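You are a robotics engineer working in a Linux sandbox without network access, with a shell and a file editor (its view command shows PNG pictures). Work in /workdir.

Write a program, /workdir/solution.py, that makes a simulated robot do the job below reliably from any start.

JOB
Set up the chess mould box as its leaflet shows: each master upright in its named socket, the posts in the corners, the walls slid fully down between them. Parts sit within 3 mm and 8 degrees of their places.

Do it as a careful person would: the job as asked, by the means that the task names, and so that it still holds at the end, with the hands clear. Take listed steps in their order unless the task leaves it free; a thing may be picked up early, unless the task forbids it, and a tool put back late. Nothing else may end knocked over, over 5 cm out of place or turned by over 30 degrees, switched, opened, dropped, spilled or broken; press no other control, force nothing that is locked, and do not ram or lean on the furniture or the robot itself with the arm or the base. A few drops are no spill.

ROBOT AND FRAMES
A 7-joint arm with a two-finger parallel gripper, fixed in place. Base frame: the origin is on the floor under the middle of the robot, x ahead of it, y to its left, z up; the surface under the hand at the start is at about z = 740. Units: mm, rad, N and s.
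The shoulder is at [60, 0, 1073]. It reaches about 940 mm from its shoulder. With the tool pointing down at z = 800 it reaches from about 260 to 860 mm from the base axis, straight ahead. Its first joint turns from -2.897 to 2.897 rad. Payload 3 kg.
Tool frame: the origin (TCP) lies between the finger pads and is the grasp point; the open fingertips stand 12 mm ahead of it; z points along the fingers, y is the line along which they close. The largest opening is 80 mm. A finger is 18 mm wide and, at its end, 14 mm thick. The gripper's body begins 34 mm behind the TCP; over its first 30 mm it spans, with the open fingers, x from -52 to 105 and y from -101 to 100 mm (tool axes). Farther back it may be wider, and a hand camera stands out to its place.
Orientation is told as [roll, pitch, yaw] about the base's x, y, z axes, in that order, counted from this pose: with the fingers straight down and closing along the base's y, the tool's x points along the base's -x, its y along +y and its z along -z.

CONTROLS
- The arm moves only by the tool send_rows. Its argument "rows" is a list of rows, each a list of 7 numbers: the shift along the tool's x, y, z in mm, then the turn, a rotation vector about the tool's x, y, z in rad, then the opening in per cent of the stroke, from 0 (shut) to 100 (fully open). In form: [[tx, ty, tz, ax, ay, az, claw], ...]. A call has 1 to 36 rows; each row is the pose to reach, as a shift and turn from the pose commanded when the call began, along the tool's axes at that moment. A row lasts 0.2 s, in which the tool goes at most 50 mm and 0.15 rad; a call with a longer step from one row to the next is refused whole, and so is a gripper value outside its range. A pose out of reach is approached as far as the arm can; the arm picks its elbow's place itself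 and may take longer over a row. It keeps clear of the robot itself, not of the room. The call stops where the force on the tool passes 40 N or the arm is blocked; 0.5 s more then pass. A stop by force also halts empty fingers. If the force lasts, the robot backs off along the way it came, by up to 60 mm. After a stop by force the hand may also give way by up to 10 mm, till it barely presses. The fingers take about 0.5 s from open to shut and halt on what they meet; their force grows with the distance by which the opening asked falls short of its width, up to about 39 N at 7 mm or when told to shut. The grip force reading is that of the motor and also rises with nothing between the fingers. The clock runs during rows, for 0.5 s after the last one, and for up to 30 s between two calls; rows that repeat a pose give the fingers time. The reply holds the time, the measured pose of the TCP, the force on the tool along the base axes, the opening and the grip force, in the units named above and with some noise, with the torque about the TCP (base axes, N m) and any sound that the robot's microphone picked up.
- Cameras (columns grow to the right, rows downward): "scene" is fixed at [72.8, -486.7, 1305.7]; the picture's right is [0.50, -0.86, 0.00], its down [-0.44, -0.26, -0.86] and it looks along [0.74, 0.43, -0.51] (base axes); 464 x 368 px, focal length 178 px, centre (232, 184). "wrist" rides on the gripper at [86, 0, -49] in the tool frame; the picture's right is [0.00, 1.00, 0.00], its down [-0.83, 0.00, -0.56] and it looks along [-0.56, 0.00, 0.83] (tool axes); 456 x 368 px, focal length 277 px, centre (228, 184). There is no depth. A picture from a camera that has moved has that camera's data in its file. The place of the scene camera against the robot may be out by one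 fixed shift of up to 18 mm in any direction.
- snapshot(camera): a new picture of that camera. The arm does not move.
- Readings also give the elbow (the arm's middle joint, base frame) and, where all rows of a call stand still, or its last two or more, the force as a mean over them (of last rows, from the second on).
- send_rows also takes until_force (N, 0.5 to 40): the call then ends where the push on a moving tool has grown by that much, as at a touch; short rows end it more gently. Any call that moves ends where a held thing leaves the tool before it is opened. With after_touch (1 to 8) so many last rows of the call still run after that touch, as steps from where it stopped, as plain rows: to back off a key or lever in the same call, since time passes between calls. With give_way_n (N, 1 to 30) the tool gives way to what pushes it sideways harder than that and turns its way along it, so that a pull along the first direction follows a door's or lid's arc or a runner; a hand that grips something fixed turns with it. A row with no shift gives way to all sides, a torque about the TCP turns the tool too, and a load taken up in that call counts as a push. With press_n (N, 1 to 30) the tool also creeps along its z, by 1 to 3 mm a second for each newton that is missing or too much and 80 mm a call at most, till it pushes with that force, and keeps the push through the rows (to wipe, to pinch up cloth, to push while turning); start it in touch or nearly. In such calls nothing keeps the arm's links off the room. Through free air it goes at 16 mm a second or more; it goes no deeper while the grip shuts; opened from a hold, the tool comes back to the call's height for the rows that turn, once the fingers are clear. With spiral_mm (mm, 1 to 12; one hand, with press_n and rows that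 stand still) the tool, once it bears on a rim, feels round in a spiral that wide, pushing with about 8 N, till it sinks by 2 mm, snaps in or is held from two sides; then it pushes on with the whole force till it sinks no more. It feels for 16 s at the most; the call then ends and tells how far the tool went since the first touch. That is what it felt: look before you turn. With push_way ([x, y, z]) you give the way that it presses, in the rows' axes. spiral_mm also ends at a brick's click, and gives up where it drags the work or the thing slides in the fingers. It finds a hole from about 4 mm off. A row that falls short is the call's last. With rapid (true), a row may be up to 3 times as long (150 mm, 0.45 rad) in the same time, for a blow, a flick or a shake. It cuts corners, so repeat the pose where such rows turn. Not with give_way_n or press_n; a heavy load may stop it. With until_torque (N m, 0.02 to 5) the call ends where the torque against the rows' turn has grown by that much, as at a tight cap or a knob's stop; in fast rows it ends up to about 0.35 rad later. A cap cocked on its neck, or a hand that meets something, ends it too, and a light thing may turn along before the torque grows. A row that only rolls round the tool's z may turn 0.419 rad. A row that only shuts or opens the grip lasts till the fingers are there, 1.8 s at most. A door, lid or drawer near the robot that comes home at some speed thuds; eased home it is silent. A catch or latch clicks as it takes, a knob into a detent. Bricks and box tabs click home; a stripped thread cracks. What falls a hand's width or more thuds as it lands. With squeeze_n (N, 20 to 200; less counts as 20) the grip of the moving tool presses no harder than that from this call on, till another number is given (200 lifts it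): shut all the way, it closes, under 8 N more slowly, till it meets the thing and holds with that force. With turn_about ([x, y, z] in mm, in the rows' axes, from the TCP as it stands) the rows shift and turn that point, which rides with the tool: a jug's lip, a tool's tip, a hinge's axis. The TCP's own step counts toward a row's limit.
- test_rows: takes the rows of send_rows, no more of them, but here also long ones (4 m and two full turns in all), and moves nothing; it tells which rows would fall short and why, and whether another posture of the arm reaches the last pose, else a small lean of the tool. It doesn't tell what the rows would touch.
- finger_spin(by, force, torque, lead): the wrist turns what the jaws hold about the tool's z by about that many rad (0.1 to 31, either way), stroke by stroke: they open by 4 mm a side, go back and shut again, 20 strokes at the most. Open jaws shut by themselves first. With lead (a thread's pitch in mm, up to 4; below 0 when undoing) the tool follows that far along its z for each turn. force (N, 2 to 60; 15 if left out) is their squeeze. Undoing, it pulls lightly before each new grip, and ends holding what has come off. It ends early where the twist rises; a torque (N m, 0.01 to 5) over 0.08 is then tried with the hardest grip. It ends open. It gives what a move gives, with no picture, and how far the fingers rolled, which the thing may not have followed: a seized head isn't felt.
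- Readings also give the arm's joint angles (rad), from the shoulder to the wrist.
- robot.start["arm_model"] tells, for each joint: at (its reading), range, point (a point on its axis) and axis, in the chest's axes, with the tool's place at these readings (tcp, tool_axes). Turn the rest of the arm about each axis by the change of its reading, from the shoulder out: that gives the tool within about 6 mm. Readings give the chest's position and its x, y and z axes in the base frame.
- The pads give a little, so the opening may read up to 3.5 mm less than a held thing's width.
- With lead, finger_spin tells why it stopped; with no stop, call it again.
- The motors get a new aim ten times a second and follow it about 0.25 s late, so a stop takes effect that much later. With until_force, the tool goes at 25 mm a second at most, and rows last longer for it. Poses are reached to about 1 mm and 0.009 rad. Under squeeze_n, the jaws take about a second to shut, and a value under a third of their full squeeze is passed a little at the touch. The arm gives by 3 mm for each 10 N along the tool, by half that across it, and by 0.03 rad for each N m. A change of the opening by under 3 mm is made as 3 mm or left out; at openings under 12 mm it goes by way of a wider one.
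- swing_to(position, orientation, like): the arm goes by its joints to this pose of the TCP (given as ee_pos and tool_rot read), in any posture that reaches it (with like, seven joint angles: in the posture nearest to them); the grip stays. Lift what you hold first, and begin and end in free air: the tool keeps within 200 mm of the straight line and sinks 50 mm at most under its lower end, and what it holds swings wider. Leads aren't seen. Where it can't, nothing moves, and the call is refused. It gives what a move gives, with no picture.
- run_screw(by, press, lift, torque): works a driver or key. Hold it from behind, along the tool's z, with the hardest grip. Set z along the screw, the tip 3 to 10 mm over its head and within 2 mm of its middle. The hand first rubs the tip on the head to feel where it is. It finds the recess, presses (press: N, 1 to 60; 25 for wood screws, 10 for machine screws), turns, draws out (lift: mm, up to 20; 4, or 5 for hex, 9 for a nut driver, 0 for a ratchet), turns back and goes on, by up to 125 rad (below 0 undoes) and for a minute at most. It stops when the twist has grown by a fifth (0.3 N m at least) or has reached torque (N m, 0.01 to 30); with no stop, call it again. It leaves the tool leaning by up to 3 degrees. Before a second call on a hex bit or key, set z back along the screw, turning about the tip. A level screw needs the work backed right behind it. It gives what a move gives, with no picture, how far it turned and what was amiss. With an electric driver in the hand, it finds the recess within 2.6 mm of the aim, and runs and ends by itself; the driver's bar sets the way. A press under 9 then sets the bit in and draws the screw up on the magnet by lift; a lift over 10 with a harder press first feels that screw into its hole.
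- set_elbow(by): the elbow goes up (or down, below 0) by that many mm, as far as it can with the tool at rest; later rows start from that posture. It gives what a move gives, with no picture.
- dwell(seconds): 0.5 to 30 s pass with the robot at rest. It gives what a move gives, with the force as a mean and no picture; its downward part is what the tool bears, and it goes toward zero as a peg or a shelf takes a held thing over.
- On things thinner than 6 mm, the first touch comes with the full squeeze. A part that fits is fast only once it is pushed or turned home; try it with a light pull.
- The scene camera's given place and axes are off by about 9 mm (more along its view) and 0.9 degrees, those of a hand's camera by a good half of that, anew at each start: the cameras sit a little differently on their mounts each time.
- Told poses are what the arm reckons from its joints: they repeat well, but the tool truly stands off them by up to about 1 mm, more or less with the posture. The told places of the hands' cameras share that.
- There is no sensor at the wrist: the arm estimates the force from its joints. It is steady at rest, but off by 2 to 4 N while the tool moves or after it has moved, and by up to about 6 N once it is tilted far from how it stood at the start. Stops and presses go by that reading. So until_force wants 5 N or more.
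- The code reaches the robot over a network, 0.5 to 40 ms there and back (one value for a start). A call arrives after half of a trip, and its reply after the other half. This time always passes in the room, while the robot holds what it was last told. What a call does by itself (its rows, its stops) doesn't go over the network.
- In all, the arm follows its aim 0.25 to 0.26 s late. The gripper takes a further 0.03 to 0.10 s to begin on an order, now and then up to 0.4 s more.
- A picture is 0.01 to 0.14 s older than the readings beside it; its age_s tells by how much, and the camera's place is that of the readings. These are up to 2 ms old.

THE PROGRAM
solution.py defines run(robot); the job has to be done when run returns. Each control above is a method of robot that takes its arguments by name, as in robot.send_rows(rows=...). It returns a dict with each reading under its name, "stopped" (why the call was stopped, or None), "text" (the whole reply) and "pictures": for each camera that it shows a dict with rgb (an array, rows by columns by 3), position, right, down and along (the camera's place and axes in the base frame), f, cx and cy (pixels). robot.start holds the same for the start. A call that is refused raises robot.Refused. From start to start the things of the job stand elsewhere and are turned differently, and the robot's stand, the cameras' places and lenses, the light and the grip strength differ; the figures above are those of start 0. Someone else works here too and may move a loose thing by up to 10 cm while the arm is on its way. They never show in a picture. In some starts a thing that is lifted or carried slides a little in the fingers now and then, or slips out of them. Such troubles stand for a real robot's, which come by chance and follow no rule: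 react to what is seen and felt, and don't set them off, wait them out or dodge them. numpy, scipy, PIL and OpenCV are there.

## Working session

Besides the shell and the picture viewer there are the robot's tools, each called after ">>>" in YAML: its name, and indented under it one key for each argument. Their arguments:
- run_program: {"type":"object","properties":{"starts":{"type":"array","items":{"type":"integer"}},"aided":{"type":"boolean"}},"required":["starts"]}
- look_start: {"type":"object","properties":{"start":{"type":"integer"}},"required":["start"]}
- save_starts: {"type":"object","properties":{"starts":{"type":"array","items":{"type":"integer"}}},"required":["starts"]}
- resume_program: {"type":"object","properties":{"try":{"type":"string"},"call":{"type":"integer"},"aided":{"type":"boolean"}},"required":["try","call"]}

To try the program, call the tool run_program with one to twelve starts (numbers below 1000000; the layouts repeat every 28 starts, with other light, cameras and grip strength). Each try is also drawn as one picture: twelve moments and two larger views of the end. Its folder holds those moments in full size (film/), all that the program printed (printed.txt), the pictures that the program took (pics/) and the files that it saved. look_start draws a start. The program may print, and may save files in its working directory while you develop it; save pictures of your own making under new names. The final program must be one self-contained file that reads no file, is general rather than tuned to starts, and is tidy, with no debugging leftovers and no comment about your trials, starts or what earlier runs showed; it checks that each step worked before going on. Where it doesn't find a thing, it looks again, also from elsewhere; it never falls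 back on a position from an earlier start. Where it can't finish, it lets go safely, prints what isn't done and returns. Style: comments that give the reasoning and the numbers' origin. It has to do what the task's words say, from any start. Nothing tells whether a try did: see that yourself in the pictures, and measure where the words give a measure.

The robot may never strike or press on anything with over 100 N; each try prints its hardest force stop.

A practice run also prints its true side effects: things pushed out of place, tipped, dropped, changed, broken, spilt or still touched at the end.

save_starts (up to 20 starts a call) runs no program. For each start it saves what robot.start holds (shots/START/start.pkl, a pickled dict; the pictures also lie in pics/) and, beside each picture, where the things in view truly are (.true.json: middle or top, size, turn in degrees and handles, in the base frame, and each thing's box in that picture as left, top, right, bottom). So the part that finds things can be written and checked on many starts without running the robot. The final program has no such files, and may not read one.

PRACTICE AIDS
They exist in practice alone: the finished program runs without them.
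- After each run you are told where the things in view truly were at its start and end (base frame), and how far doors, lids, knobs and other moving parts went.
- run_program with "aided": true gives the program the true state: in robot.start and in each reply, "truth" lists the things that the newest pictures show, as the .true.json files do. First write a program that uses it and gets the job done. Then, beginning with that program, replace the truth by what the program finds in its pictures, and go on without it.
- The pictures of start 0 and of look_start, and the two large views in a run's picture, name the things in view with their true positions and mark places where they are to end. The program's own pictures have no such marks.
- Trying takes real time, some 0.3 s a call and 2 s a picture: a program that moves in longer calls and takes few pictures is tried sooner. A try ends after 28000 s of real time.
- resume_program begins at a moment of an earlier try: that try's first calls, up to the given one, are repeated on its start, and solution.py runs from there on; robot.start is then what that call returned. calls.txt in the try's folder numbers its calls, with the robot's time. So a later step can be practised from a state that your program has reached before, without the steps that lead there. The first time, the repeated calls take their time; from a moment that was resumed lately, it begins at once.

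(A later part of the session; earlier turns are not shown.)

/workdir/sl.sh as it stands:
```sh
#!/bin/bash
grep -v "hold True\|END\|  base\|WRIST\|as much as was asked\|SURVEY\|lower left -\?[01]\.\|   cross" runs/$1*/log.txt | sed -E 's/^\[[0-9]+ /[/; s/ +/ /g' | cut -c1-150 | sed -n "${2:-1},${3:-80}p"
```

>>> run_program:
  starts: [120,121,122,123,124,125,126,127,128,129]
  aided: true

```text
start 120: the program ran to its end; ended at 917 s after 644 calls; force stops 0; side effects: none; picture: runs/037_start120/film.png
truly, at the start (base frame, mm): blue bishop master middle [660.0, 40.0, 775.0], turned -90.0 degrees; white king master middle [660.0, 105.0, 782.0], turned -90.0 degrees; red queen master middle [660.0, -9.0, 779.0], turned 176.0 degrees; green rook master middle [585.0, 40.0, 771.0], turned -90.0 degrees; grey pawn master middle [585.0, -25.0, 768.0], turned -90.0 degrees; yellow knight master middle [585.0, 105.0, 774.0], turned -90.0 degrees; slotted corner post middle [745.0, -35.0, 793.0], turned -90.0 degrees; slotted corner post middle [745.0, 20.0, 793.0], turned -90.0 degrees; slotted corner post middle [745.0, 75.0, 793.0], turned -90.0 degrees; slotted corner post middle [745.0, 130.0, 793.0], turned -90.0 degrees; long mould wall middle [660.0, -510.0, 788.0], turned 0.0 degrees; long mould wall middle [660.0, -455.0, 788.0], turned 0.0 degrees; short mould wall middle [660.0, -400.0, 788.0], turned 0.0 degrees; short mould wall middle [660.0, -345.0, 788.0], turned 0.0 degrees
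truly, at the end (base frame, mm): blue bishop master middle [682.0, -139.0, 786.0], turned -89.0 degrees; white king master middle [683.0, -185.0, 793.0], turned -89.0 degrees; red queen master middle [682.0, -231.0, 790.0], turned 171.0 degrees; green rook master middle [638.0, -140.0, 782.0], turned -86.0 degrees; grey pawn master middle [638.0, -186.0, 779.0], turned -92.0 degrees; yellow knight master middle [638.0, -232.0, 785.0], turned -90.0 degrees; slotted corner post middle [715.0, -268.0, 797.0], turned 0.0 degrees; slotted corner post middle [715.0, -104.0, 797.0], turned -180.0 degrees; slotted corner post middle [603.0, -267.0, 797.0], turned 0.0 degrees; slotted corner post middle [603.0, -103.0, 797.0], turned -90.0 degrees; long mould wall middle [603.0, -185.0, 804.0], turned -90.0 degrees; long mould wall middle [715.0, -185.0, 804.0], turned -90.0 degrees; short mould wall middle [659.0, -103.0, 804.0], turned 0.0 degrees; short mould wall middle [658.0, -267.0, 804.0], turned 0.0 degrees; mould base middle [659.0, -185.0, 757.0], turned -90.0 degrees; chess mould parts board middle [685.0, -185.0, 750.0], turned -90.0 degrees

start 121: the program ran to its end; ended at 1429 s after 878 calls; force stops 0; side effects: none; picture: runs/037_start121/film.png
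truly, at the start (base frame, mm): blue bishop master middle [474.0, 530.0, 775.0], turned -45.0 degrees; white king master middle [428.0, 576.0, 782.0], turned -45.0 degrees; red queen master middle [520.0, 484.0, 779.0], turned -45.0 degrees; green rook master middle [421.0, 477.0, 771.0], turned -45.0 degrees; grey pawn master middle [467.0, 431.0, 768.0], turned -45.0 degrees; yellow knight master middle [353.0, 527.0, 774.0], turned -71.0 degrees; slotted corner post middle [587.0, 537.0, 793.0], turned -45.0 degrees; slotted corner post middle [548.0, 576.0, 793.0], turned -45.0 degrees; slotted corner post middle [509.0, 615.0, 793.0], turned -45.0 degrees; slotted corner post middle [470.0, 654.0, 793.0], turned -45.0 degrees; long mould wall middle [863.0, 141.0, 788.0], turned 45.0 degrees; long mould wall middle [824.0, 180.0, 788.0], turned 45.0 degrees; short mould wall middle [785.0, 219.0, 788.0], turned 45.0 degrees; short mould wall middle [746.0, 258.0, 788.0], turned 45.0 degrees
truly, at the end (base frame, mm): blue bishop master middle [616.0, 419.0, 786.0], turned -16.0 degrees; white king master middle [649.0, 387.0, 793.0], turned -44.0 degrees; red queen master middle [681.0, 354.0, 790.0], turned -50.0 degrees; green rook master middle [585.0, 389.0, 782.0], turned -42.0 degrees; grey pawn master middle [618.0, 356.0, 779.0], turned -38.0 degrees; yellow knight master middle [651.0, 323.0, 785.0], turned -45.0 degrees; slotted corner post middle [731.0, 352.0, 797.0], turned 45.0 degrees; slotted corner post middle [615.0, 468.0, 797.0], turned 45.0 degrees; slotted corner post middle [652.0, 273.0, 797.0], turned 45.0 degrees; slotted corner post middle [535.0, 389.0, 797.0], turned -45.0 degrees; long mould wall middle [863.0, 141.0, 788.0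], turned 45.0 degrees; long mould wall middle [525.0, 251.0, 747.0], turned -46.0 degrees; short mould wall middle [785.0, 219.0, 788.0], turned 45.0 degrees; short mould wall middle [746.0, 258.0, 788.0], turned 45.0 degrees; mould base middle [633.0, 370.0, 757.0], turned -45.0 degrees; chess mould parts board middle [651.0, 389.0, 750.0], turned -45.0 degrees

start 122: the program ran to its end; ended at 632 s after 378 calls; force stops 0; side effects: none; picture: runs/037_start122/film.png
truly, at the start (base frame, mm): blue bishop master middle [509.0, 495.0, 775.0], turned -45.0 degrees; white king master middle [463.0, 541.0, 782.0], turned -45.0 degrees; red queen master middle [555.0, 449.0, 779.0], turned -45.0 degrees; green rook master middle [456.0, 442.0, 771.0], turned -45.0 degrees; grey pawn master middle [502.0, 396.0, 768.0], turned -45.0 degrees; yellow knight master middle [410.0, 488.0, 774.0], turned -45.0 degrees; slotted corner post middle [622.0, 502.0, 793.0], turned -45.0 degrees; slotted corner post middle [583.0, 541.0, 793.0], turned -45.0 degrees; slotted corner post middle [544.0, 580.0, 793.0], turned -45.0 degrees; slotted corner post middle [506.0, 619.0, 793.0], turned -45.0 degrees; long mould wall middle [898.0, 106.0, 788.0], turned 45.0 degrees; long mould wall middle [859.0, 145.0, 788.0], turned 45.0 degrees; short mould wall middle [820.0, 184.0, 788.0], turned 45.0 degrees; short mould wall middle [781.0, 223.0, 788.0], turned 45.0 degrees; mould base middle [668.0, 336.0, 757.0], turned -45.0 degrees; chess mould parts board middle [686.0, 354.0, 750.0], turned -45.0 degrees
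truly, at the end (base frame, mm): blue bishop master middle [651.0, 385.0, 786.0], turned -78.0 degrees; white king master middle [683.0, 352.0, 793.0], turned -45.0 degrees; red queen master middle [716.0, 320.0, 790.0], turned -46.0 degrees; green rook master middle [541.0, 316.0, 771.0], turned 12.0 degrees; grey pawn master middle [653.0, 321.0, 779.0], turned -42.0 degrees; yellow knight master middle [685.0, 288.0, 785.0], turned -45.0 degrees; slotted corner post middle [622.0, 502.0, 793.0], turned -45.0 degrees; slotted corner post middle [583.0, 541.0, 793.0], turned -45.0 degrees; slotted corner post middle [544.0, 580.0, 793.0], turned -45.0 degrees; slotted corner post middle [506.0, 619.0, 793.0], turned -45.0 degrees; long mould wall middle [898.0, 106.0, 788.0], turned 45.0 degrees; long mould wall middle [859.0, 145.0, 788.0], turned 45.0 degrees; short mould wall middle [820.0, 184.0, 788.0], turned 45.0 degrees; short mould wall middle [781.0, 223.0, 788.0], turned 45.0 degrees; mould base middle [667.0, 336.0, 757.0], turned -45.0 degrees; chess mould parts board middle [686.0, 354.0, 750.0], turned -45.0 degrees

start 123: the program ran to its end; ended at 773 s after 537 calls; force stops 0; side effects: none; picture: runs/037_start123/film.png
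truly, at the start (base frame, mm): blue bishop master middle [521.0, 480.0, 775.0], turned -49.0 degrees; white king master middle [463.0, 541.0, 782.0], turned -45.0 degrees; red queen master middle [572.0, 449.0, 779.0], turned 150.0 degrees; green rook master middle [456.0, 442.0, 771.0], turned -45.0 degrees; grey pawn master middle [502.0, 396.0, 768.0], turned -45.0 degrees; yellow knight master middle [410.0, 488.0, 774.0], turned -45.0 degrees; slotted corner post middle [622.0, 502.0, 793.0], turned -45.0 degrees; slotted corner post middle [583.0, 541.0, 793.0], turned -45.0 degrees; slotted corner post middle [544.0, 580.0, 793.0], turned -45.0 degrees; slotted corner post middle [506.0, 619.0, 793.0], turned -45.0 degrees; long mould wall middle [898.0, 106.0, 788.0], turned 45.0 degrees; long mould wall middle [859.0, 145.0, 788.0], turned 45.0 degrees; short mould wall middle [820.0, 184.0, 788.0], turned 45.0 degrees; short mould wall middle [781.0, 223.0, 788.0], turned 45.0 degrees; mould base middle [668.0, 336.0, 757.0], turned -45.0 degrees
truly, at the end (base frame, mm): blue bishop master middle [653.0, 384.0, 786.0], turned -47.0 degrees; white king master middle [685.0, 351.0, 793.0], turned -46.0 degrees; red queen master middle [718.0, 319.0, 790.0], turned 149.0 degrees; green rook master middle [621.0, 353.0, 782.0], turned -44.0 degrees; grey pawn master middle [654.0, 320.0, 779.0], turned -46.0 degrees; yellow knight master middle [687.0, 288.0, 785.0], turned -45.0 degrees; slotted corner post middle [766.0, 317.0, 797.0], turned -135.0 degrees; slotted corner post middle [651.0, 433.0, 797.0], turned -134.0 degrees; slotted corner post middle [687.0, 237.0, 797.0], turned -135.0 degrees; slotted corner post middle [571.0, 354.0, 797.0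], turned -45.0 degrees; long mould wall middle [629.0, 296.0, 804.0], turned -45.0 degrees; long mould wall middle [709.0, 375.0, 804.0], turned -45.0 degrees; short mould wall middle [611.0, 393.0, 804.0], turned 45.0 degrees; short mould wall middle [726.0, 276.0, 804.0], turned 45.0 degrees; mould base middle [669.0, 335.0, 757.0], turned -45.0 degrees; chess mould parts board middle [686.0, 354.0, 750.0], turned -45.0 degrees

start 124: the program ran to its end; ended at 871 s after 588 calls; force stops 0; side effects: none; picture: runs/037_start124/film.png
truly, at the start (base frame, mm): blue bishop master middle [509.0, 495.0, 775.0], turned -45.0 degrees; white king master middle [463.0, 541.0, 782.0], turned -45.0 degrees; red queen master middle [574.0, 447.0, 779.0], turned 120.0 degrees; green rook master middle [456.0, 442.0, 771.0], turned -45.0 degrees; grey pawn master middle [502.0, 396.0, 768.0], turned -45.0 degrees; yellow knight master middle [410.0, 488.0, 774.0], turned -45.0 degrees; slotted corner post middle [622.0, 502.0, 793.0], turned -45.0 degrees; slotted corner post middle [583.0, 541.0, 793.0], turned -45.0 degrees; slotted corner post middle [544.0, 580.0, 793.0], turned -45.0 degrees; slotted corner post middle [506.0, 619.0, 793.0], turned -45.0 degrees; long mould wall middle [898.0, 106.0, 788.0], turned 45.0 degrees; long mould wall middle [859.0, 145.0, 788.0], turned 45.0 degrees; short mould wall middle [820.0, 184.0, 788.0], turned 45.0 degrees; short mould wall middle [781.0, 223.0, 788.0], turned 45.0 degrees; mould base middle [668.0, 336.0, 757.0], turned -45.0 degrees; chess mould parts board middle [686.0, 354.0, 750.0], turned -45.0 degrees
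truly, at the end (base frame, mm): blue bishop master middle [652.0, 384.0, 786.0], turned -68.0 degrees; white king master middle [685.0, 352.0, 793.0], turned -45.0 degrees; red queen master middle [717.0, 320.0, 790.0], turned 121.0 degrees; green rook master middle [621.0, 353.0, 782.0], turned -42.0 degrees; grey pawn master middle [654.0, 321.0, 779.0], turned -45.0 degrees; yellow knight master middle [686.0, 288.0, 785.0], turned -44.0 degrees; slotted corner post middle [766.0, 317.0, 797.0], turned -135.0 degrees; slotted corner post middle [650.0, 433.0, 797.0], turned 45.0 degrees; slotted corner post middle [687.0, 238.0, 797.0], turned 45.0 degrees; slotted corner post middle [570.0, 354.0, 797.0], turned -45.0 degrees; long mould wall middle [629.0, 297.0, 804.0], turned -45.0 degrees; long mould wall middle [708.0, 376.0, 804.0], turned -45.0 degrees; short mould wall middle [610.0, 394.0, 804.0], turned 45.0 degrees; short mould wall middle [727.0, 277.0, 804.0], turned 45.0 degrees; mould base middle [668.0, 335.0, 757.0], turned -45.0 degrees; chess mould parts board middle [686.0, 354.0, 750.0], turned -45.0 degrees

start 125: the program ran to its end; ended at 870 s after 534 calls; force stops 0; side effects: none; picture: runs/037_start125/film.png
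truly, at the start (base frame, mm): blue bishop master middle [544.0, 460.0, 775.0], turned -45.0 degrees; white king master middle [499.0, 506.0, 782.0], turned -45.0 degrees; red queen master middle [590.0, 414.0, 779.0], turned -45.0 degrees; green rook master middle [491.0, 407.0, 771.0], turned -45.0 degrees; grey pawn master middle [537.0, 361.0, 768.0], turned -45.0 degrees; yellow knight master middle [446.0, 428.0, 774.0], turned -47.0 degrees; slotted corner post middle [658.0, 467.0, 793.0], turned -45.0 degrees; slotted corner post middle [619.0, 506.0, 793.0], turned -45.0 degrees; slotted corner post middle [580.0, 544.0, 793.0], turned -45.0 degrees; slotted corner post middle [541.0, 583.0, 793.0], turned -45.0 degrees; long mould wall middle [933.0, 71.0, 788.0], turned 45.0 degrees; long mould wall middle [894.0, 110.0, 788.0], turned 45.0 degrees; short mould wall middle [856.0, 148.0, 788.0], turned 45.0 degrees; short mould wall middle [817.0, 187.0, 788.0], turned 45.0 degrees
truly, at the end (base frame, mm): blue bishop master middle [687.0, 349.0, 786.0], turned -47.0 degrees; white king master middle [720.0, 317.0, 793.0], turned -47.0 degrees; red queen master middle [753.0, 285.0, 790.0], turned -48.0 degrees; green rook master middle [656.0, 318.0, 782.0], turned -41.0 degrees; grey pawn master middle [689.0, 286.0, 779.0], turned -41.0 degrees; slotted corner post middle [801.0, 282.0, 797.0], turned -135.0 degrees; slotted corner post middle [685.0, 398.0, 797.0], turned 45.0 degrees; slotted corner post middle [722.0, 203.0, 797.0], turned 45.0 degrees; slotted corner post middle [604.0, 320.0, 797.0], turned -45.0 degrees; long mould wall middle [659.0, 266.0, 839.0], turned -47.0 degrees; long mould wall middle [743.0, 341.0, 804.0],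 turned -45.0 degrees; short mould wall middle [856.0, 149.0, 788.0], turned 45.0 degrees; short mould wall middle [817.0, 187.0, 788.0], turned 45.0 degrees; mould base middle [704.0, 300.0, 757.0], turned -45.0 degrees; chess mould parts board middle [721.0, 318.0, 750.0], turned -45.0 degrees

start 126: the program ran to its end; ended at 833 s after 570 calls; force stops 0; side effects: none; picture: runs/037_start126/film.png
truly, at the start (base frame, mm): blue bishop master middle [660.0, 90.0, 775.0], turned -90.0 degrees; white king master middle [662.0, 142.0, 782.0], turned 71.0 degrees; red queen master middle [651.0, 12.0, 779.0], turned -64.0 degrees; green rook master middle [585.0, 90.0, 771.0], turned -90.0 degrees; grey pawn master middle [585.0, 25.0, 768.0], turned -90.0 degrees; yellow knight master middle [585.0, 155.0, 774.0], turned -90.0 degrees; slotted corner post middle [745.0, 15.0, 793.0], turned -90.0 degrees; slotted corner post middle [745.0, 70.0, 793.0], turned -90.0 degrees; slotted corner post middle [745.0, 125.0, 793.0], turned -90.0 degrees; slotted corner post middle [745.0, 180.0, 793.0], turned -90.0 degrees; long mould wall middle [660.0, -460.0, 788.0], turned 0.0 degrees; long mould wall middle [660.0, -405.0, 788.0], turned 0.0 degrees; short mould wall middle [660.0, -350.0, 788.0], turned 0.0 degrees; short mould wall middle [660.0, -295.0, 788.0], turned 0.0 degrees
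truly, at the end (base frame, mm): blue bishop master middle [683.0, -89.0, 786.0], turned -109.0 degrees; white king master middle [683.0, -135.0, 793.0], turned 88.0 degrees; red queen master middle [683.0, -180.0, 790.0], turned -67.0 degrees; green rook master middle [639.0, -89.0, 782.0], turned -85.0 degrees; grey pawn master middle [639.0, -135.0, 779.0], turned -93.0 degrees; yellow knight master middle [639.0, -181.0, 785.0], turned -90.0 degrees; slotted corner post middle [716.0, -217.0, 797.0], turned 180.0 degrees; slotted corner post middle [716.0, -53.0, 797.0], turned 2.0 degrees; slotted corner post middle [604.0, -217.0, 797.0], turned -180.0 degrees; slotted corner post middle [603.0, -53.0, 797.0], turned -90.0 degrees; long mould wall middle [604.0, -135.0, 804.0], turned -89.0 degrees; long mould wall middle [717.0, -134.0, 804.0], turned -90.0 degrees; short mould wall middle [659.0, -53.0, 804.0], turned 0.0 degrees; short mould wall middle [659.0, -217.0, 804.0], turned 0.0 degrees; mould base middle [660.0, -135.0, 757.0], turned -90.0 degrees; chess mould parts board middle [685.0, -135.0, 750.0], turned -90.0 degrees

start 127: the program ran to its end; ended at 874 s after 601 calls; force stops 0; side effects: none; picture: runs/037_start127/film.png
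truly, at the start (base frame, mm): blue bishop master middle [474.0, 530.0, 775.0], turned -45.0 degrees; white king master middle [428.0, 576.0, 782.0], turned -45.0 degrees; red queen master middle [509.0, 488.0, 779.0], turned 179.0 degrees; green rook master middle [421.0, 477.0, 771.0], turned -45.0 degrees; grey pawn master middle [467.0, 431.0, 768.0], turned -45.0 degrees; yellow knight master middle [375.0, 523.0, 774.0], turned -45.0 degrees; slotted corner post middle [587.0, 537.0, 793.0], turned -45.0 degrees; slotted corner post middle [548.0, 576.0, 793.0], turned -45.0 degrees; slotted corner post middle [509.0, 615.0, 793.0], turned -45.0 degrees; slotted corner post middle [470.0, 654.0, 793.0], turned -45.0 degrees; long mould wall middle [863.0, 141.0, 788.0], turned 45.0 degrees; long mould wall middle [824.0, 180.0, 788.0], turned 45.0 degrees; short mould wall middle [785.0, 219.0, 788.0], turned 45.0 degrees; short mould wall middle [746.0, 258.0, 788.0], turned 45.0 degrees
truly, at the end (base frame, mm): blue bishop master middle [616.0, 421.0, 786.0], turned -34.0 degrees; white king master middle [650.0, 388.0, 793.0], turned -47.0 degrees; red queen master middle [682.0, 356.0, 790.0], turned -179.0 degrees; green rook master middle [586.0, 390.0, 782.0], turned -47.0 degrees; grey pawn master middle [618.0, 357.0, 779.0], turned -29.0 degrees; yellow knight master middle [650.0, 325.0, 785.0], turned -45.0 degrees; slotted corner post middle [730.0, 354.0, 797.0], turned 45.0 degrees; slotted corner post middle [614.0, 470.0, 797.0], turned 45.0 degrees; slotted corner post middle [651.0, 274.0, 797.0], turned 45.0 degrees; slotted corner post middle [535.0, 390.0, 797.0], turned -45.0 degrees; long mould wall middle [593.0, 333.0, 804.0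], turned -45.0 degrees; long mould wall middle [672.0, 412.0, 804.0], turned -45.0 degrees; short mould wall middle [575.0, 430.0, 804.0], turned 45.0 degrees; short mould wall middle [691.0, 314.0, 804.0], turned 45.0 degrees; mould base middle [633.0, 372.0, 757.0], turned -45.0 degrees; chess mould parts board middle [651.0, 389.0, 750.0], turned -45.0 degrees

start 128: the program ran to its end; ended at 845 s after 570 calls; force stops 0; side effects: none; picture: runs/037_start128/film.png
truly, at the start (base frame, mm): blue bishop master middle [509.0, 495.0, 775.0], turned -45.0 degrees; white king master middle [486.0, 542.0, 782.0], turned -177.0 degrees; red queen master middle [555.0, 449.0, 779.0], turned -45.0 degrees; green rook master middle [456.0, 442.0, 771.0], turned -45.0 degrees; grey pawn master middle [502.0, 396.0, 768.0], turned -45.0 degrees; yellow knight master middle [410.0, 488.0, 774.0], turned -45.0 degrees; slotted corner post middle [622.0, 502.0, 793.0], turned -45.0 degrees; slotted corner post middle [583.0, 541.0, 793.0], turned -45.0 degrees; slotted corner post middle [544.0, 580.0, 793.0], turned -45.0 degrees; slotted corner post middle [506.0, 619.0, 793.0], turned -45.0 degrees; long mould wall middle [898.0, 106.0, 788.0], turned 45.0 degrees; long mould wall middle [859.0, 145.0, 788.0], turned 45.0 degrees; short mould wall middle [820.0, 184.0, 788.0], turned 45.0 degrees; short mould wall middle [781.0, 223.0, 788.0], turned 45.0 degrees; mould base middle [668.0, 336.0, 757.0], turned -45.0 degrees; chess mould parts board middle [686.0, 354.0, 750.0], turned -45.0 degrees
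truly, at the end (base frame, mm): blue bishop master middle [652.0, 385.0, 786.0], turned -51.0 degrees; white king master middle [684.0, 352.0, 793.0], turned 135.0 degrees; red queen master middle [717.0, 320.0, 790.0], turned -48.0 degrees; green rook master middle [620.0, 353.0, 782.0], turned -43.0 degrees; grey pawn master middle [653.0, 321.0, 779.0], turned -42.0 degrees; yellow knight master middle [685.0, 288.0, 785.0], turned -45.0 degrees; slotted corner post middle [765.0, 318.0, 797.0], turned 44.0 degrees; slotted corner post middle [649.0, 433.0, 797.0], turned 46.0 degrees; slotted corner post middle [685.0, 238.0, 797.0], turned 45.0 degrees; slotted corner post middle [570.0, 354.0, 797.0], turned -45.0 degrees; long mould wall middle [628.0, 296.0, 804.0], turned -45.0 degrees; long mould wall middle [707.0, 376.0, 804.0], turned -45.0 degrees; short mould wall middle [610.0, 394.0, 804.0], turned 45.0 degrees; short mould wall middle [725.0, 278.0, 804.0], turned 45.0 degrees; mould base middle [667.0, 336.0, 757.0], turned -45.0 degrees; chess mould parts board middle [686.0, 354.0, 750.0], turned -45.0 degrees

start 129: the program ran to its end; ended at 883 s after 608 calls; force stops 0; side effects: none; picture: runs/037_start129/film.png
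truly, at the start (base frame, mm): blue bishop master middle [660.0, 40.0, 775.0], turned -90.0 degrees; white king master middle [660.0, 105.0, 782.0], turned -90.0 degrees; red queen master middle [658.0, -14.0, 779.0], turned -91.0 degrees; green rook master middle [585.0, 40.0, 771.0], turned -90.0 degrees; grey pawn master middle [585.0, -25.0, 768.0], turned -90.0 degrees; yellow knight master middle [585.0, 105.0, 774.0], turned -90.0 degrees; slotted corner post middle [745.0, -35.0, 793.0], turned -90.0 degrees; slotted corner post middle [745.0, 20.0, 793.0], turned -90.0 degrees; slotted corner post middle [745.0, 75.0, 793.0], turned -90.0 degrees; slotted corner post middle [745.0, 130.0, 793.0], turned -90.0 degrees; long mould wall middle [660.0, -510.0, 788.0], turned 0.0 degrees; long mould wall middle [660.0, -455.0, 788.0], turned 0.0 degrees; short mould wall middle [660.0, -400.0, 788.0], turned 0.0 degrees; short mould wall middle [660.0, -345.0, 788.0], turned 0.0 degrees
truly, at the end (base frame, mm): blue bishop master middle [683.0, -139.0, 786.0], turned -86.0 degrees; white king master middle [684.0, -185.0, 793.0], turned -90.0 degrees; red queen master middle [684.0, -231.0, 790.0], turned -94.0 degrees; green rook master middle [639.0, -138.0, 782.0], turned -89.0 degrees; grey pawn master middle [640.0, -185.0, 779.0], turned -89.0 degrees; yellow knight master middle [640.0, -231.0, 785.0], turned -90.0 degrees; slotted corner post middle [717.0, -267.0, 797.0], turned -179.0 degrees; slotted corner post middle [716.0, -102.0, 797.0], turned -179.0 degrees; slotted corner post middle [604.0, -267.0, 797.0], turned -180.0 degrees; slotted corner post middle [604.0, -103.0, 797.0], turned -90.0 degrees; long mould wall middle [604.0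, -184.0, 804.0], turned -90.0 degrees; long mould wall middle [717.0, -184.0, 804.0], turned -90.0 degrees; short mould wall middle [660.0, -103.0, 804.0], turned 0.0 degrees; short mould wall middle [660.0, -267.0, 804.0], turned 0.0 degrees; mould base middle [660.0, -185.0, 757.0], turned -90.0 degrees; chess mould parts board middle [685.0, -185.0, 750.0], turned -90.0 degrees
```

```bash
cd /workdir; for s in 121 122 125; do echo == $s; tail -18 runs/037_start$s/log.txt | head -4 | cut -c1-200; done; echo; ./sl.sh 037_start122 1 200 | grep -v "DONE True\|seek" | head -70
```

```text
== 121
[1418 c872 p319]    base q0.84 d[0.5 0.2 0. ] [-0.1 -0.8  0. ] y0.0 t0.0
[1418 c872 p319] SURVEY [-163.  -10.   -7.]
[1429 c878 p322] not done: long, long, short, short
[1429 c878 p322] real 1661 s, cpu 72 s
== 122
[621 c372 p140]    base q0.90 d[ 0.2 -0.1  0. ] [0.3 1.4 0. ] y0.1 t0.0
[621 c372 p140] SURVEY [-104.   78.   16.]
[631 c378 p143] not done: rook, post, post, post, post, long, long, short, short
[631 c378 p143] real 559 s, cpu 34 s
== 125
[862 c533 p202] SURVEY [-170  230]
[869 c534 p202] giving up: the arm fell short
[869 c534 p202] not done: knight, rook, long, short, short
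[869 c534 p202] real 1079 s, cpu 96 s

[c15 p8] calibrated True [669.3 335.8 761.4] y44.9 t0.1 [ 2.7 -7.9 10.6]
[c31 p16] PICK queen [ -0. 160.1 -16. ] y86.9 t0.0
[c37 p18] gripped 19.4 yaw 0 tilt 0 q0.83 d[0.1 0. 0. ] (true-est [-0.8 0.5 3.6] y-90 t0)
[c53 p24] PICK king [ -0.8 290.5 -16. ] y0.7 t0.0
[c60 p26] gripped 19.8 yaw 0 tilt 0 q0.86 d[-0.1 -0. 0. ] (true-est [-0.5 0.5 2.9] y0 t0)
[c92 p38] PICK bishop [ 0.1 225.2 -16. ] y88.2 t0.0
[c98 p40] gripped 16.7 yaw 0 tilt 0 q0.84 d[-0.6 -0.3 0. ] (true-est [-0.5 0.6 3.1] y-84 t0)
[c117 p47] PICK knight [-75.1 290.3 -16. ] y0.9 t0.0
[c124 p49] gripped 9.9 yaw -89 tilt 0 q0.86 d[-0.1 -0.5 0. ] (true-est [-0.3 1.4 3.8] y-1 t0)
[c150 p59] PICK pawn [-75. 160.3 -16. ] y131.3 t0.0
[c155 p61] the pawn is not between the fingers; looking again
[c164 p65] PICK pawn [-24.5 151.3 -16. ] y-149.9 t0.0
[c170 p67] gripped 14.4 yaw 0 tilt 0 q0.74 d[-0.6 0.2 0. ] (true-est [-0.8 -0.1 3.1] y132 t0)
[c185 p72] PICK rook [-74.9 225.2 -16. ] y-52.4 t0.0
[c192 p74] the grip on the rook is 28.9 mm wide; looking again
[c201 p78] PICK rook [-75. 224.5 -16. ] y-63.2 t0.1
[c208 p80] the grip on the rook is 28.9 mm wide; looking again
[c217 p84] PICK rook [-75. 224.3 -16. ] y-72.9 t0.0
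[c222 p86] the rook is not between the fingers; looking again
[c231 p90] PICK rook [-74.9 224.5 -16. ] y-162.4 t0.0
[c238 p92] the grip on the rook is 28.9 mm wide; looking again
[c247 p96] PICK rook [-74.9 224.5 -15.6] y-172.1 t0.1
[c254 p98] the grip on the rook is 28.9 mm wide; looking again
[c263 p102] PICK rook [-74.3 224.4 -15.6] y-178.0 t0.1
[c270 p104] the grip on the rook is 28.9 mm wide; looking again
[c279 p108] PICK rook [-74.2 224.5 -15.4] y162.9 t0.2
[c287 p110] the grip on the rook is 28.9 mm wide; looking again
[c296 p114] PICK rook [-73.8 224.6 -15.5] y157.6 t0.2
[c304 p116] the grip on the rook is 28.9 mm wide; looking again
[c314 p120] PICK rook [-73.6 224.6 -15.5] y149.9 t0.3
[c321 p122] the grip on the rook is 28.9 mm wide; looking again
[c330 p126] PICK rook [-74.1 223.6 -15.2] y147.6 t0.4
[c337 p128] the grip on the rook is 28.9 mm wide; looking again
[c346 p132] PICK rook [-105.1 77.1 -16. ] y37.5 t0.0
[c354 p134] the grip on the rook is 28.9 mm wide; looking again
[c364 p138] PICK rook [-103.6 75.5 -17.6] y50.3 t0.4
[c369 p139] something was in the way; looking again
[c378 p143] not done: rook, post, post, post, post, long, long, short, short
[c378 p143] real 559 s, cpu 34 s
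```

```bash
cd /workdir && grep -h -H calibrated runs/0{28,32,37}_start*/log.txt | sed -E 's/runs.//; s/.log.txt:\[[^]]*\]//' ; grep -A3 "PICK rook" runs/037*/log.txt | grep gripped | sed -E 's/runs.//; s/.log.txt.\[[^]]*\]//'; grep -h "stop\|grip" runs/033_start113/log.txt | head -5
```

```text
028_start100 calibrated True [668.1 336.6 765.2] y45.0 t0.0 [-3.7  1.8  9.4]
028_start101 calibrated True [ 658.8 -185.   765.5] y-0.0 t0.1 [ -3.8  -0.3 -15.5]
028_start102 calibrated True [563.3 442.1 765.5] y45.0 t0.1 [  3.4  -2.9 -14.3]
028_start103 calibrated True [597.9 406.9 764.9] y45.0 t0.1 [-2.9 -3.8  2.2]
028_start104 calibrated True [ 659.4 -185.1  765.4] y-0.0 t0.0 [ -0.6  -2.8 -12.3]
028_start105 calibrated True [660.5 -86.9 764.6] y-0.2 t0.2 [5.4 1.3 3.5]
028_start106 calibrated True [596.5 406.7 764.8] y45.0 t0.1 [ 0.  -2.4  0.4]
028_start107 calibrated True [ 659.5 -234.9  765.3] y-0.1 t0.0 [-1.3  5.3 -4.1]
028_start108 calibrated True [ 660.  -185.1  764.6] y-0.0 t0.0 [-5.4  2.1  9.9]
028_start109 calibrated True [ 659.4 -184.9  765. ] y0.0 t0.0 [ 2.2 -3.7  9.1]
032_start110 calibrated True [ 660.2 -233.8  765.4] y0.2 t0.0 [-0.9 -3.2 -2.6]
032_start111 calibrated True [633.7 371.3 764.7] y44.9 t0.0 [-0.4  0.5 -8.8]
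032_start112 calibrated True [ 660.6 -134.6  764.9] y-0.0 t0.0 [ 3.4  0.4 -5.4]
032_start113 calibrated True [562.  442.8 764.9] y45.0 t0.0 [3.8 0.5 0.3]
032_start114 calibrated True [632.6 371.4 765. ] y45.0 t0.0 [2.2 1.  2.9]
032_start115 calibrated True [ 659.9 -234.7  764.9] y0.0 t0.0 [ 6.1 -5.  11.4]
032_start116 calibrated True [ 660.3 -284.6  766. ] y0.0 t0.1 [ 3.4  1.2 -6.3]
032_start117 calibrated True [ 660.2 -133.9  764.9] y-0.0 t0.1 [ 2.6  1.  -9.4]
032_start118 calibrated True [ 659.5 -234.7  764.7] y0.1 t0.1 [ 4.5 -1.5  5.3]
032_start119 calibrated True [ 659.6 -284.6  765. ] y-0.0 t0.0 [-5.6  3.3  0.7]
037_start120 calibrated True [ 658.3 -184.4  766.2] y0.1 t0.1 [0.6 3.7 2.1]
037_start121 calibrated True [632.7 371.4 765.5] y45.0 t0.0 [ -2.1   2.9 -17.9]
037_start122 calibrated True [669.3 335.8 761.4] y44.9 t0.1 [ 2.7 -7.9 10.6]
037_start123 calibrated True [668.9 335.7 765.2] y44.9 t0.1 [ 3.9 -5.9  2.5]
037_start124 calibrated True [668.8 336.3 765. ] y45.0 t0.0 [-0.1 -0.2 -0.5]
037_start125 calibrated True [702.2 301.6 766.2] y45.2 t0.1 [ 4.2  0.9 -3. ]
037_start126 calibrated True [ 660.5 -134.9  764.3] y-0.1 t0.0 [ 0.3  1.4 -1.8]
037_start127 calibrated True [632.5 371.4 764.8] y45.0 t0.1 [-1.2  0.5  0.5]
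037_start128 calibrated False [ 284.2 -306.8  765. ] y10.0 t0.0 [0. 0. 0.]
037_start128 calibrated True [668.4 336.5 765.6] y45.0 t0.1 [ 3.3  5.8 -3.4]
037_start129 calibrated True [ 659.8 -184.3  765.2] y0.0 t0.1 [-1.7 -1.8 -1.4]
037_start120    gripped 21.1 yaw 0 tilt 0 q0.89 d[0.4 0.4 0. ]  (true-est [ 1.1  0.  -1.6] y154 t0)
037_start121    gripped 21.1 yaw -0 tilt 0 q0.79 d[-0.4 -0.   0. ]  (true-est [ 0.  -0.5 -0.7] y23 t0)
037_start123    gripped 21.1 yaw 0 tilt 0 q0.86 d[ 0.1 -0.1  0. ]  (true-est [-0.9  1.1 -0.3] y111 t0)
037_start124    gripped 21.0 yaw 0 tilt 0 q0.86 d[-0.2 -0.1  0. ]  (true-est [-1.   0.3 -0.1] y-166 t0)
037_start125    gripped 21.1 yaw 0 tilt 0 q0.88 d[-0.   0.3  0. ]  (true-est [ 0.2 -0.5 -1.7] y83 t0)
037_start126    gripped 21.1 yaw -0 tilt 0 q0.87 d[-0.2  0.3  0. ]  (true-est [-0.7 -0.5  0.2] y124 t0)
037_start127    gripped 20.9 yaw 0 tilt 0 q0.84 d[-0.3  0.5  0. ]  (true-est [-0.5 -0.4  0.3] y-31 t0)
037_start128    gripped 20.9 yaw -0 tilt 0 q0.77 d[ 0. -0.  0.]  (true-est [-0.8 -0.2 -0.6] y102 t0)
037_start129    gripped 21.0 yaw 0 tilt 0 q0.88 d[-0.1  0.2  0. ]  (true-est [ 0.2 -0.7 -0.7] y121 t0)
```

```bash
cd /workdir && ./sl.sh 037_start121 1 400 | grep -v "DONE True\|seek\|gripped" | sed -n '8,75p'
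```

```text
[c116 p46] lower left 9.2
[c117 p46] stop: stopped in row 30: it sank and bears again, or is held from two sides; the [0.6, 0.1, 2.9] 16.7
[c121 p48] PICK knight [-87.7 308.1 -16. ] y-23.5 t0.0
[c149 p59] lower left 9.1
[c150 p59] stop: stopped in row 27: it sank and bears again, or is held from two sides; the [1.3, 1.4, 1.7] 9.9
[c154 p61] PICK pawn [-74.7 160. -16. ] y-46.1 t0.0
[c171 p67] something was in the way; putting the pawn down
[c172 p68] the pawn has moved in the fingers
[c172 p68] hold False q0.41 d[0.3 0.1 1.8] at [-18. 0. -0.] (true-est [-0.1 -0.1 -1. ] y43 t0)
[c172 p68] SETDOWN [-17.8 0.4 -0.1] y-40.1 t0.4
[c172 p68] catch False
[c172 p68] spot [-156. -4. -25.] y-40.1 t0.0 tool yaw 4 tilt 0
[c178 p70] the pawn has moved in the fingers
[c178 p70] hold False q0.60 d[-2.5 0.3 0.6] at [-89. -1. -19.] (true-est [-12.8 -1.1 21.5] y45 t0)
[c178 p70] SETDOWN [-89.1 -0.8 -18.9] y-42.6 t23.4
[c178 p70] catch False
[c178 p70] spot [-156. -4. -25.] y-40.2 t0.0 tool yaw 4 tilt 23
[c185 p72] lower left -15.3
[c195 p76] PICK pawn [-171.9 -6.1 -25. ] y168.0 t0.0
[c214 p82] lower left 9.3
[c215 p82] stop: stopped in row 30: it sank and bears again, or is held from two sides; the [-0.4, 1.0, 1.3] 14.6
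[c216 p83] the pawn has moved in the fingers
[c216 p83] hold False q0.45 d[-2.6 1.6 -1.5] at [-21. 1. -8.] (true-est [-0.5 -0.1 1.5] y-163 t0)
[c219 p84] PICK rook [-74.6 225.2 -16. ] y-24.2 t0.0
[c240 p91] lower left 9.4
[c241 p91] stop: stopped in row 19: it sank and bears again, or is held from two sides; the [0.6, 0.3, 1.8] 21.1
[c245 p93] PICK post [ 85.3 149.9 -16. ] y179.7 t0.0
[c274 p104] lower left 16.8
[c275 p104] stop: stopped in row 20: it sank and bears again, or is held from two sides; the [0.0, 0.8, 2.3] 20.1
[c279 p106] PICK post [ 85.3 204.9 -16. ] y-90.1 t0.0
[c304 p115] lower left 15.5
[c305 p115] stop: stopped in row 11: it sank and bears again, or is held from two sides; the [0.5, 1.4, 0.9] 20.1
[c309 p117] PICK post [ 85.3 260. -16. ] y0.2 t0.0
[c342 p130] lower left 16.6
[c343 p130] stop: stopped in row 30: it sank and bears again, or is held from two sides; the [-1.0, 0.9, 2.2] 20.1
[c347 p132] PICK post [ 85.2 315.1 -16. ] y-89.4 t0.0
[c369 p139] lower left 16.5
[c370 p139] stop: stopped in row 23: it sank and bears again, or is held from two sides; the [0.1, 1.1, 3.8] 20.1
[c374 p141] PICK long [ -0.1 -270.5 -16. ] y-0.1 t0.5
[c442 p169] the long has moved in the fingers
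[c442 p169] hold False q0.84 d[-0. -0.8 0.2] at [56. -7. 54.] (true-est [-0.1 -0.5 7.3] y0 t11)
[c442 p169] SETDOWN [55.8 -6.8 54.3] y-89.8 t4.7
[c442 p169] catch False
[c442 p169] spot [-108. -4. -16.] y-89.9 t0.0 tool yaw -90 tilt 4
[c456 p173] lower left 4.5
[c456 p173] REGRIP [-108. -4. -16.] y-89.9 t0.0 True
[c513 p195] lower left 4.4
[c513 p195] the wall does not go down; putting the long down
[c514 p196] SETDOWN [56. -2.7 0.2] y-89.8 t0.3
[c514 p196] catch False
[c514 p196] spot [-108. -4. -16.] y-90.0 t0.0 tool yaw -90 tilt 0
[c526 p200] lower left 4.3
[c526 p200] REGRIP [-108. -4. -16.] y-90.0 t0.0 True
[c581 p222] the long has moved in the fingers
[c581 p222] hold False q0.84 d[-0. -0.7 0.6] at [56. -7. 54.] (true-est [-0.7 -1. 7.7] y0 t11)
[c581 p222] SETDOWN [55.7 -7.2 53.9] y-89.9 t5.1
[c581 p222] catch False
[c581 p222] spot [-108. -4. -16.] y-90.0 t0.0 tool yaw -90 tilt 5
[c594 p226] lower left 4.0
[c594 p226] REGRIP [-108. -4. -16.] y-90.0 t0.0 True
[c651 p248] the long has moved in the fingers
[c651 p248] hold False q0.84 d[ 0.1 -0.9 0.3] at [56. -6. 53.] (true-est [-0.1 -0.7 8.5] y0 t11)
[c651 p248] SETDOWN [55.8 -6.1 53.1] y-89.9 t4.0
[c651 p248] catch False
[c651 p248] spot [-108. -4. -16.] y-90.0 t0.0 tool yaw -90 tilt 4
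[c662 p252] the long has moved in the fingers
[c662 p252] hold False q0.89 d[-0. -1.1 4.1] at [-108. -9. 79.] (true-est [-0.4 -1.4 6.9] y0 t7)
[c662 p252] the part could not be put down in a good place; looking again
```

```bash
cd /workdir && ./sl.sh 037_start125 1 400 | grep -v "DONE True\|gripped" | tail -42
```

```text
[c464 p169] something was in the way; putting the long down
[c465 p170] SETDOWN [-55.7 -14.1 91.2] y-90.7 t7.0
[c465 p170] spot [-216. -16. -25.] y29.0 t0.0 tool yaw 30 tilt 35
[c467 p170] something was in the way; looking again
[c468 p170] lower left -9.2
[c477 p174] seek long None 
[c477 p174] seek rook None 
[c477 p174] seek knight None 
[c477 p174] seek pawn None 
[c483 p177] seek rook None 
[c483 p177] seek knight None 
[c483 p177] seek pawn None 
[c483 p177] seek long None 
[c489 p180] seek rook None 
[c489 p180] seek knight None 
[c489 p180] seek pawn [-20.5 0. -5. ] y-164.2 t0.0 (true-est [ 0.1 -1.6 -1.8] y168 t0)
[c489 p180] seek long None 
[c495 p183] seek rook None 
[c495 p183] seek knight None 
[c495 p183] seek long None 
[c501 p186] seek rook None 
[c501 p186] seek knight None 
[c501 p186] seek long None 
[c501 p186] seek pawn None 
[c507 p189] seek rook None 
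[c507 p189] seek knight None 
[c507 p189] seek pawn [-20.7 -0.1 -5. ] y-9.1 t0.0 (true-est [ 0.3 -1.5 -1.8] y12 t0)
[c507 p189] seek long [-58.9 4.7 25.5] y-91.6 t34.1 (true-est [ 1.1 22.7 15. ] y0 t34)
[c513 p192] seek rook None 
[c513 p192] seek knight None 
[c517 p194] seek rook None 
[c517 p194] seek knight None 
[c523 p197] seek rook None 
[c523 p197] seek knight None 
[c527 p199] seek rook None 
[c527 p199] seek knight None 
[c533 p202] seek rook None 
[c533 p202] seek knight None 
[c533 p202] seek long None 
[c534 p202] giving up: the arm fell short
[c534 p202] not done: knight, rook, long, short, short
[c534 p202] real 1079 s, cpu 96 s
```

```bash
cd /workdir && sed -E 's/^\[[0-9]+ /[/; s/ +/ /g' runs/037_start121/log.txt | grep -v "seek\|SURVEY" | sed -n '1,62p' | cut -c1-170
```

```text
[c15 p8] calibrated True [632.7 371.4 765.5] y45.0 t0.0 [ -2.1 2.9 -17.9]
[c31 p16] cross [ 0.1 289.8 -16. ] y1.9 t0.0 (true-est [-0. -0.4 -1.3] y-1 t0)
[c31 p16] PICK queen [ 0.2 159.8 -16. ] y93.5 t0.0
[c37 p18] gripped 19.0 yaw 0 tilt 0 q0.82 d[0.1 0.2 0. ] (true-est [-0.1 -0.7 -0.5] y-94 t0)
[c39 p19] hold True q0.78 d[0. 0. 1.7] at [ -0. 159. -15.] (true-est [ 0.1 -0. -0.9] y-94 t0)
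[c42 p20] hold True q0.41 d[0. 0.1 1.4] at [ 6. 108. 2.] (true-est [-0.2 0.1 -0.4] y-94 t0)
[c44 p21] hold True q0.42 d[ 0. -0. 1.5] at [13. 56. 2.] (true-est [ 0.7 -0.2 -0.1] y-94 t0)
[c46 p22] hold True q0.42 d[ 0. -0. 1.6] at [20. 5. 2.] (true-est [ 0.2 0. -0.4] y-94 t0)
[c48 p23] hold True q0.35 d[-0. -0.2 1.5] at [ 26. -46. 1.] (true-est [ 0.1 -0.1 -0.8] y-95 t0)
[c48 p23] base q0.66 d[ 0. -0. 0.] [ 0. -0. 0.] y-0.0 t0.0
[c51 p23] stop: stopped in row 4: the force on the tool changed by as much as was asked; th [0.0, 0.7, 1.1] 19.0
[c51 p23] lower left 9.1
[c52 p23] stop: stopped in row 30: it sank and bears again, or is held from two sides; the [0.7, 0.5, 2.2] 19.0
[c53 p24] hold True q0.75 d[ 0. -0. 0.5] at [ 22. -45. -5.] (true-est [ 0.3 -0.5 -0.3] y-94 t0)
[c56 p25] base q0.77 d[-0.3 0.4 0. ] [-0.2 0.4 0. ] y-0.0 t0.0
[c56 p25] DONE True queen q0.93 d[-0.3 0.3 -0. ] (true-est [ 0.1 -0.5 -0.5] y-92 t0)
[c56 p25] PICK king [ 0.1 289.8 -16. ] y1.9 t0.0
[c62 p27] gripped 19.7 yaw -0 tilt 0 q0.83 d[-0.1 0.2 0. ] (true-est [ 0.4 -0.6 -1.3] y-1 t0)
[c64 p28] hold True q0.40 d[ 0. -0.1 0.3] at [ -0. 289. -9.] (true-est [ 0.4 0. -0.8] y-1 t0)
[c66 p29] hold True q0.45 d[-0. -0.3 0.5] at [ 36. 264. -9.] (true-est [ 0.1 -0.3 -0.7] y-1 t0)
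[c70 p30] hold True q0.34 d[0. 0.1 0.8] at [ 44. 204. -5.] (true-est [ 0.3 -0.5 -0.7] y-1 t0)
[c73 p31] hold True q0.39 d[0. 0. 1.1] at [ 40. 153. -4.] (true-est [ 0.6 -0.3 -1. ] y-2 t0)
[c76 p32] hold True q0.38 d[-0. -0.2 1.2] at [ 35. 102. 1.] (true-est [-0.2 -0.2 -0.7] y-2 t0)
[c78 p33] hold True q0.41 d[ 0. -0. 1.5] at [31. 50. 2.] (true-est [ 0.4 0.2 -1.3] y-2 t0)
[c80 p34] hold True q0.36 d[0. 0.1 1.3] at [26. -0. 2.] (true-est [-0.1 0.7 -1. ] y-2 t0)
[c80 p34] base q0.95 d[ 0.2 -0.1 0. ] [-0.1 0.4 0. ] y-0.1 t0.0
[c83 p34] stop: stopped in row 4: the force on the tool changed by as much as was asked; th [-0.3, 0.9, 2.4] 19.7
[c83 p34] lower left 9.3
[c85 p35] hold True q0.76 d[ 0. -0. 0.5] at [23. 1. -6.] (true-est [ 0.3 -0.1 0.8] y0 t2)
[c88 p36] base q0.82 d[0.3 0.1 0. ] [0.2 0.4 0. ] y-0.0 t0.0
[c95 p39] cross [23.3 0.9 -5. ] y-0.0 t0.0 (true-est [-0.1 -0.7 -1.3] y0 t0)
[c95 p39] DONE True king q0.94 d[0.2 0.3 0. ] (true-est [-0.1 -0.7 -1.3] y0 t0)
[c95 p39] PICK bishop [ 0.3 224.9 -16. ] y87.7 t0.0
[c101 p41] gripped 16.7 yaw 0 tilt 0 q0.86 d[-0.3 0.2 0. ] (true-est [-0.1 -0.7 -1. ] y-83 t0)
[c103 p42] hold True q0.78 d[ 0. -0. 2.] at [-12. 172. -14.] (true-est [-0.4 0.1 -0.6] y-83 t0)
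[c106 p43] hold True q0.54 d[-2.4 -1. -0.3] at [-12. 172. -2.] (true-est [ 0.1 -0.4 -0.5] y-83 t0)
[c108 p44] hold True q0.60 d[-2.3 -1. -0.5] at [ 0. 130. -2.] (true-est [ 0.1 -0. -1.1] y-83 t0)
[c111 p45] hold True q0.25 d[-0.1 0.1 2.2] at [13. 89. 2.] (true-est [ 0.3 0.2 -0.9] y-84 t0)
[c113 p46] hold True q0.69 d[-0. 0. 4.8] at [25. 48. 2.] (true-est [ 0.3 0. -0.7] y-84 t0)
[c113 p46] base q0.95 d[-0.4 0. 0. ] [-0.1 0.4 0. ] y-0.1 t0.0
[c116 p46] stop: stopped in row 3: the force on the tool changed by as much as was asked; th [-0.4, 0.8, 2.4] 16.7
[c116 p46] lower left 9.2
[c117 p46] stop: stopped in row 30: it sank and bears again, or is held from two sides; the [0.6, 0.1, 2.9] 16.7
[c118 p47] hold True q0.62 d[-0.4 -1.6 2.5] at [23. 48. -6.] (true-est [-0.8 -0.4 1.3] y-81 t2)
[c121 p48] base q0.95 d[0.4 0.1 0. ] [0.2 0.5 0. ] y0.0 t0.0
[c121 p48] DONE True bishop q0.89 d[-0.2 0.3 0. ] (true-est [ 0.2 0. -1. ] y-83 t0)
[c121 p48] PICK knight [-87.7 308.1 -16. ] y-23.5 t0.0
[c127 p50] gripped 9.9 yaw 68 tilt 0 q0.83 d[-0.2 -0.3 0. ] (true-est [ 0.1 -0.1 -0.5] y-1 t0)
[c129 p51] hold True q0.83 d[ 0. -0. 2.] at [-87. 308. -15.] (true-est [-0.3 -0.1 0.1] y0 t0)
[c131 p52] hold True q0.47 d[ 0.2 -0. 0.9] at [-107. 264. -15.] (true-est [ 0.2 -0.3 0.1] y0 t0)
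[c133 p53] hold True q0.43 d[ 0.2 0. -0.2] at [-126. 220. -14.] (true-est [-0.1 0.3 -0.6] y0 t0)
[c135 p54] hold True q0.68 d[-0. -0. 5.1] at [-144. 175. -14.] (true-est [-0.5 0.3 -0.7] y0 t0)
[c137 p55] hold True q0.83 d[0. 0. 3.5] at [-119. 132. -14.] (true-est [-0.4 -0.6 -0.3] y0 t0)
[c140 p56] hold True q0.44 d[0. 0. 1.6] at [-95. 88. -2.] (true-est [-0.1 -0.6 -0.3] y0 t0)
[c143 p57] hold True q0.42 d[ 0.1 -0. 2.2] at [-71. 44. 2.] (true-est [-0.2 -0.5 -0.2] y0 t0)
[c145 p58] hold True q0.47 d[ 0. -0. 3.7] at [-45. 1. 1.] (true-est [-0.1 0.1 0.1] y0 t0)
[c147 p59] hold True q0.79 d[0. 0. 4.9] at [-21. -44. 2.] (true-est [-0.5 -0.7 -0.8] y0 t0)
[c147 p59] base q0.92 d[-0.1 0.4 0. ] [0.2 0.9 0. ] y-0.0 t0.0
[c149 p59] stop: stopped in row 3: the force on the tool changed by as much as was asked; th [0.0, 1.2, 3.2] 9.9
[c149 p59] lower left 9.1
[c150 p59] stop: stopped in row 27: it sank and bears again, or is held from two sides; the [1.3, 1.4, 1.7] 9.9
[c151 p60] hold True q0.70 d[-0. -0. 0.5] at [-21. -46. -5.] (true-est [-0.6 -0.6 -0.3] y0 t0)
```

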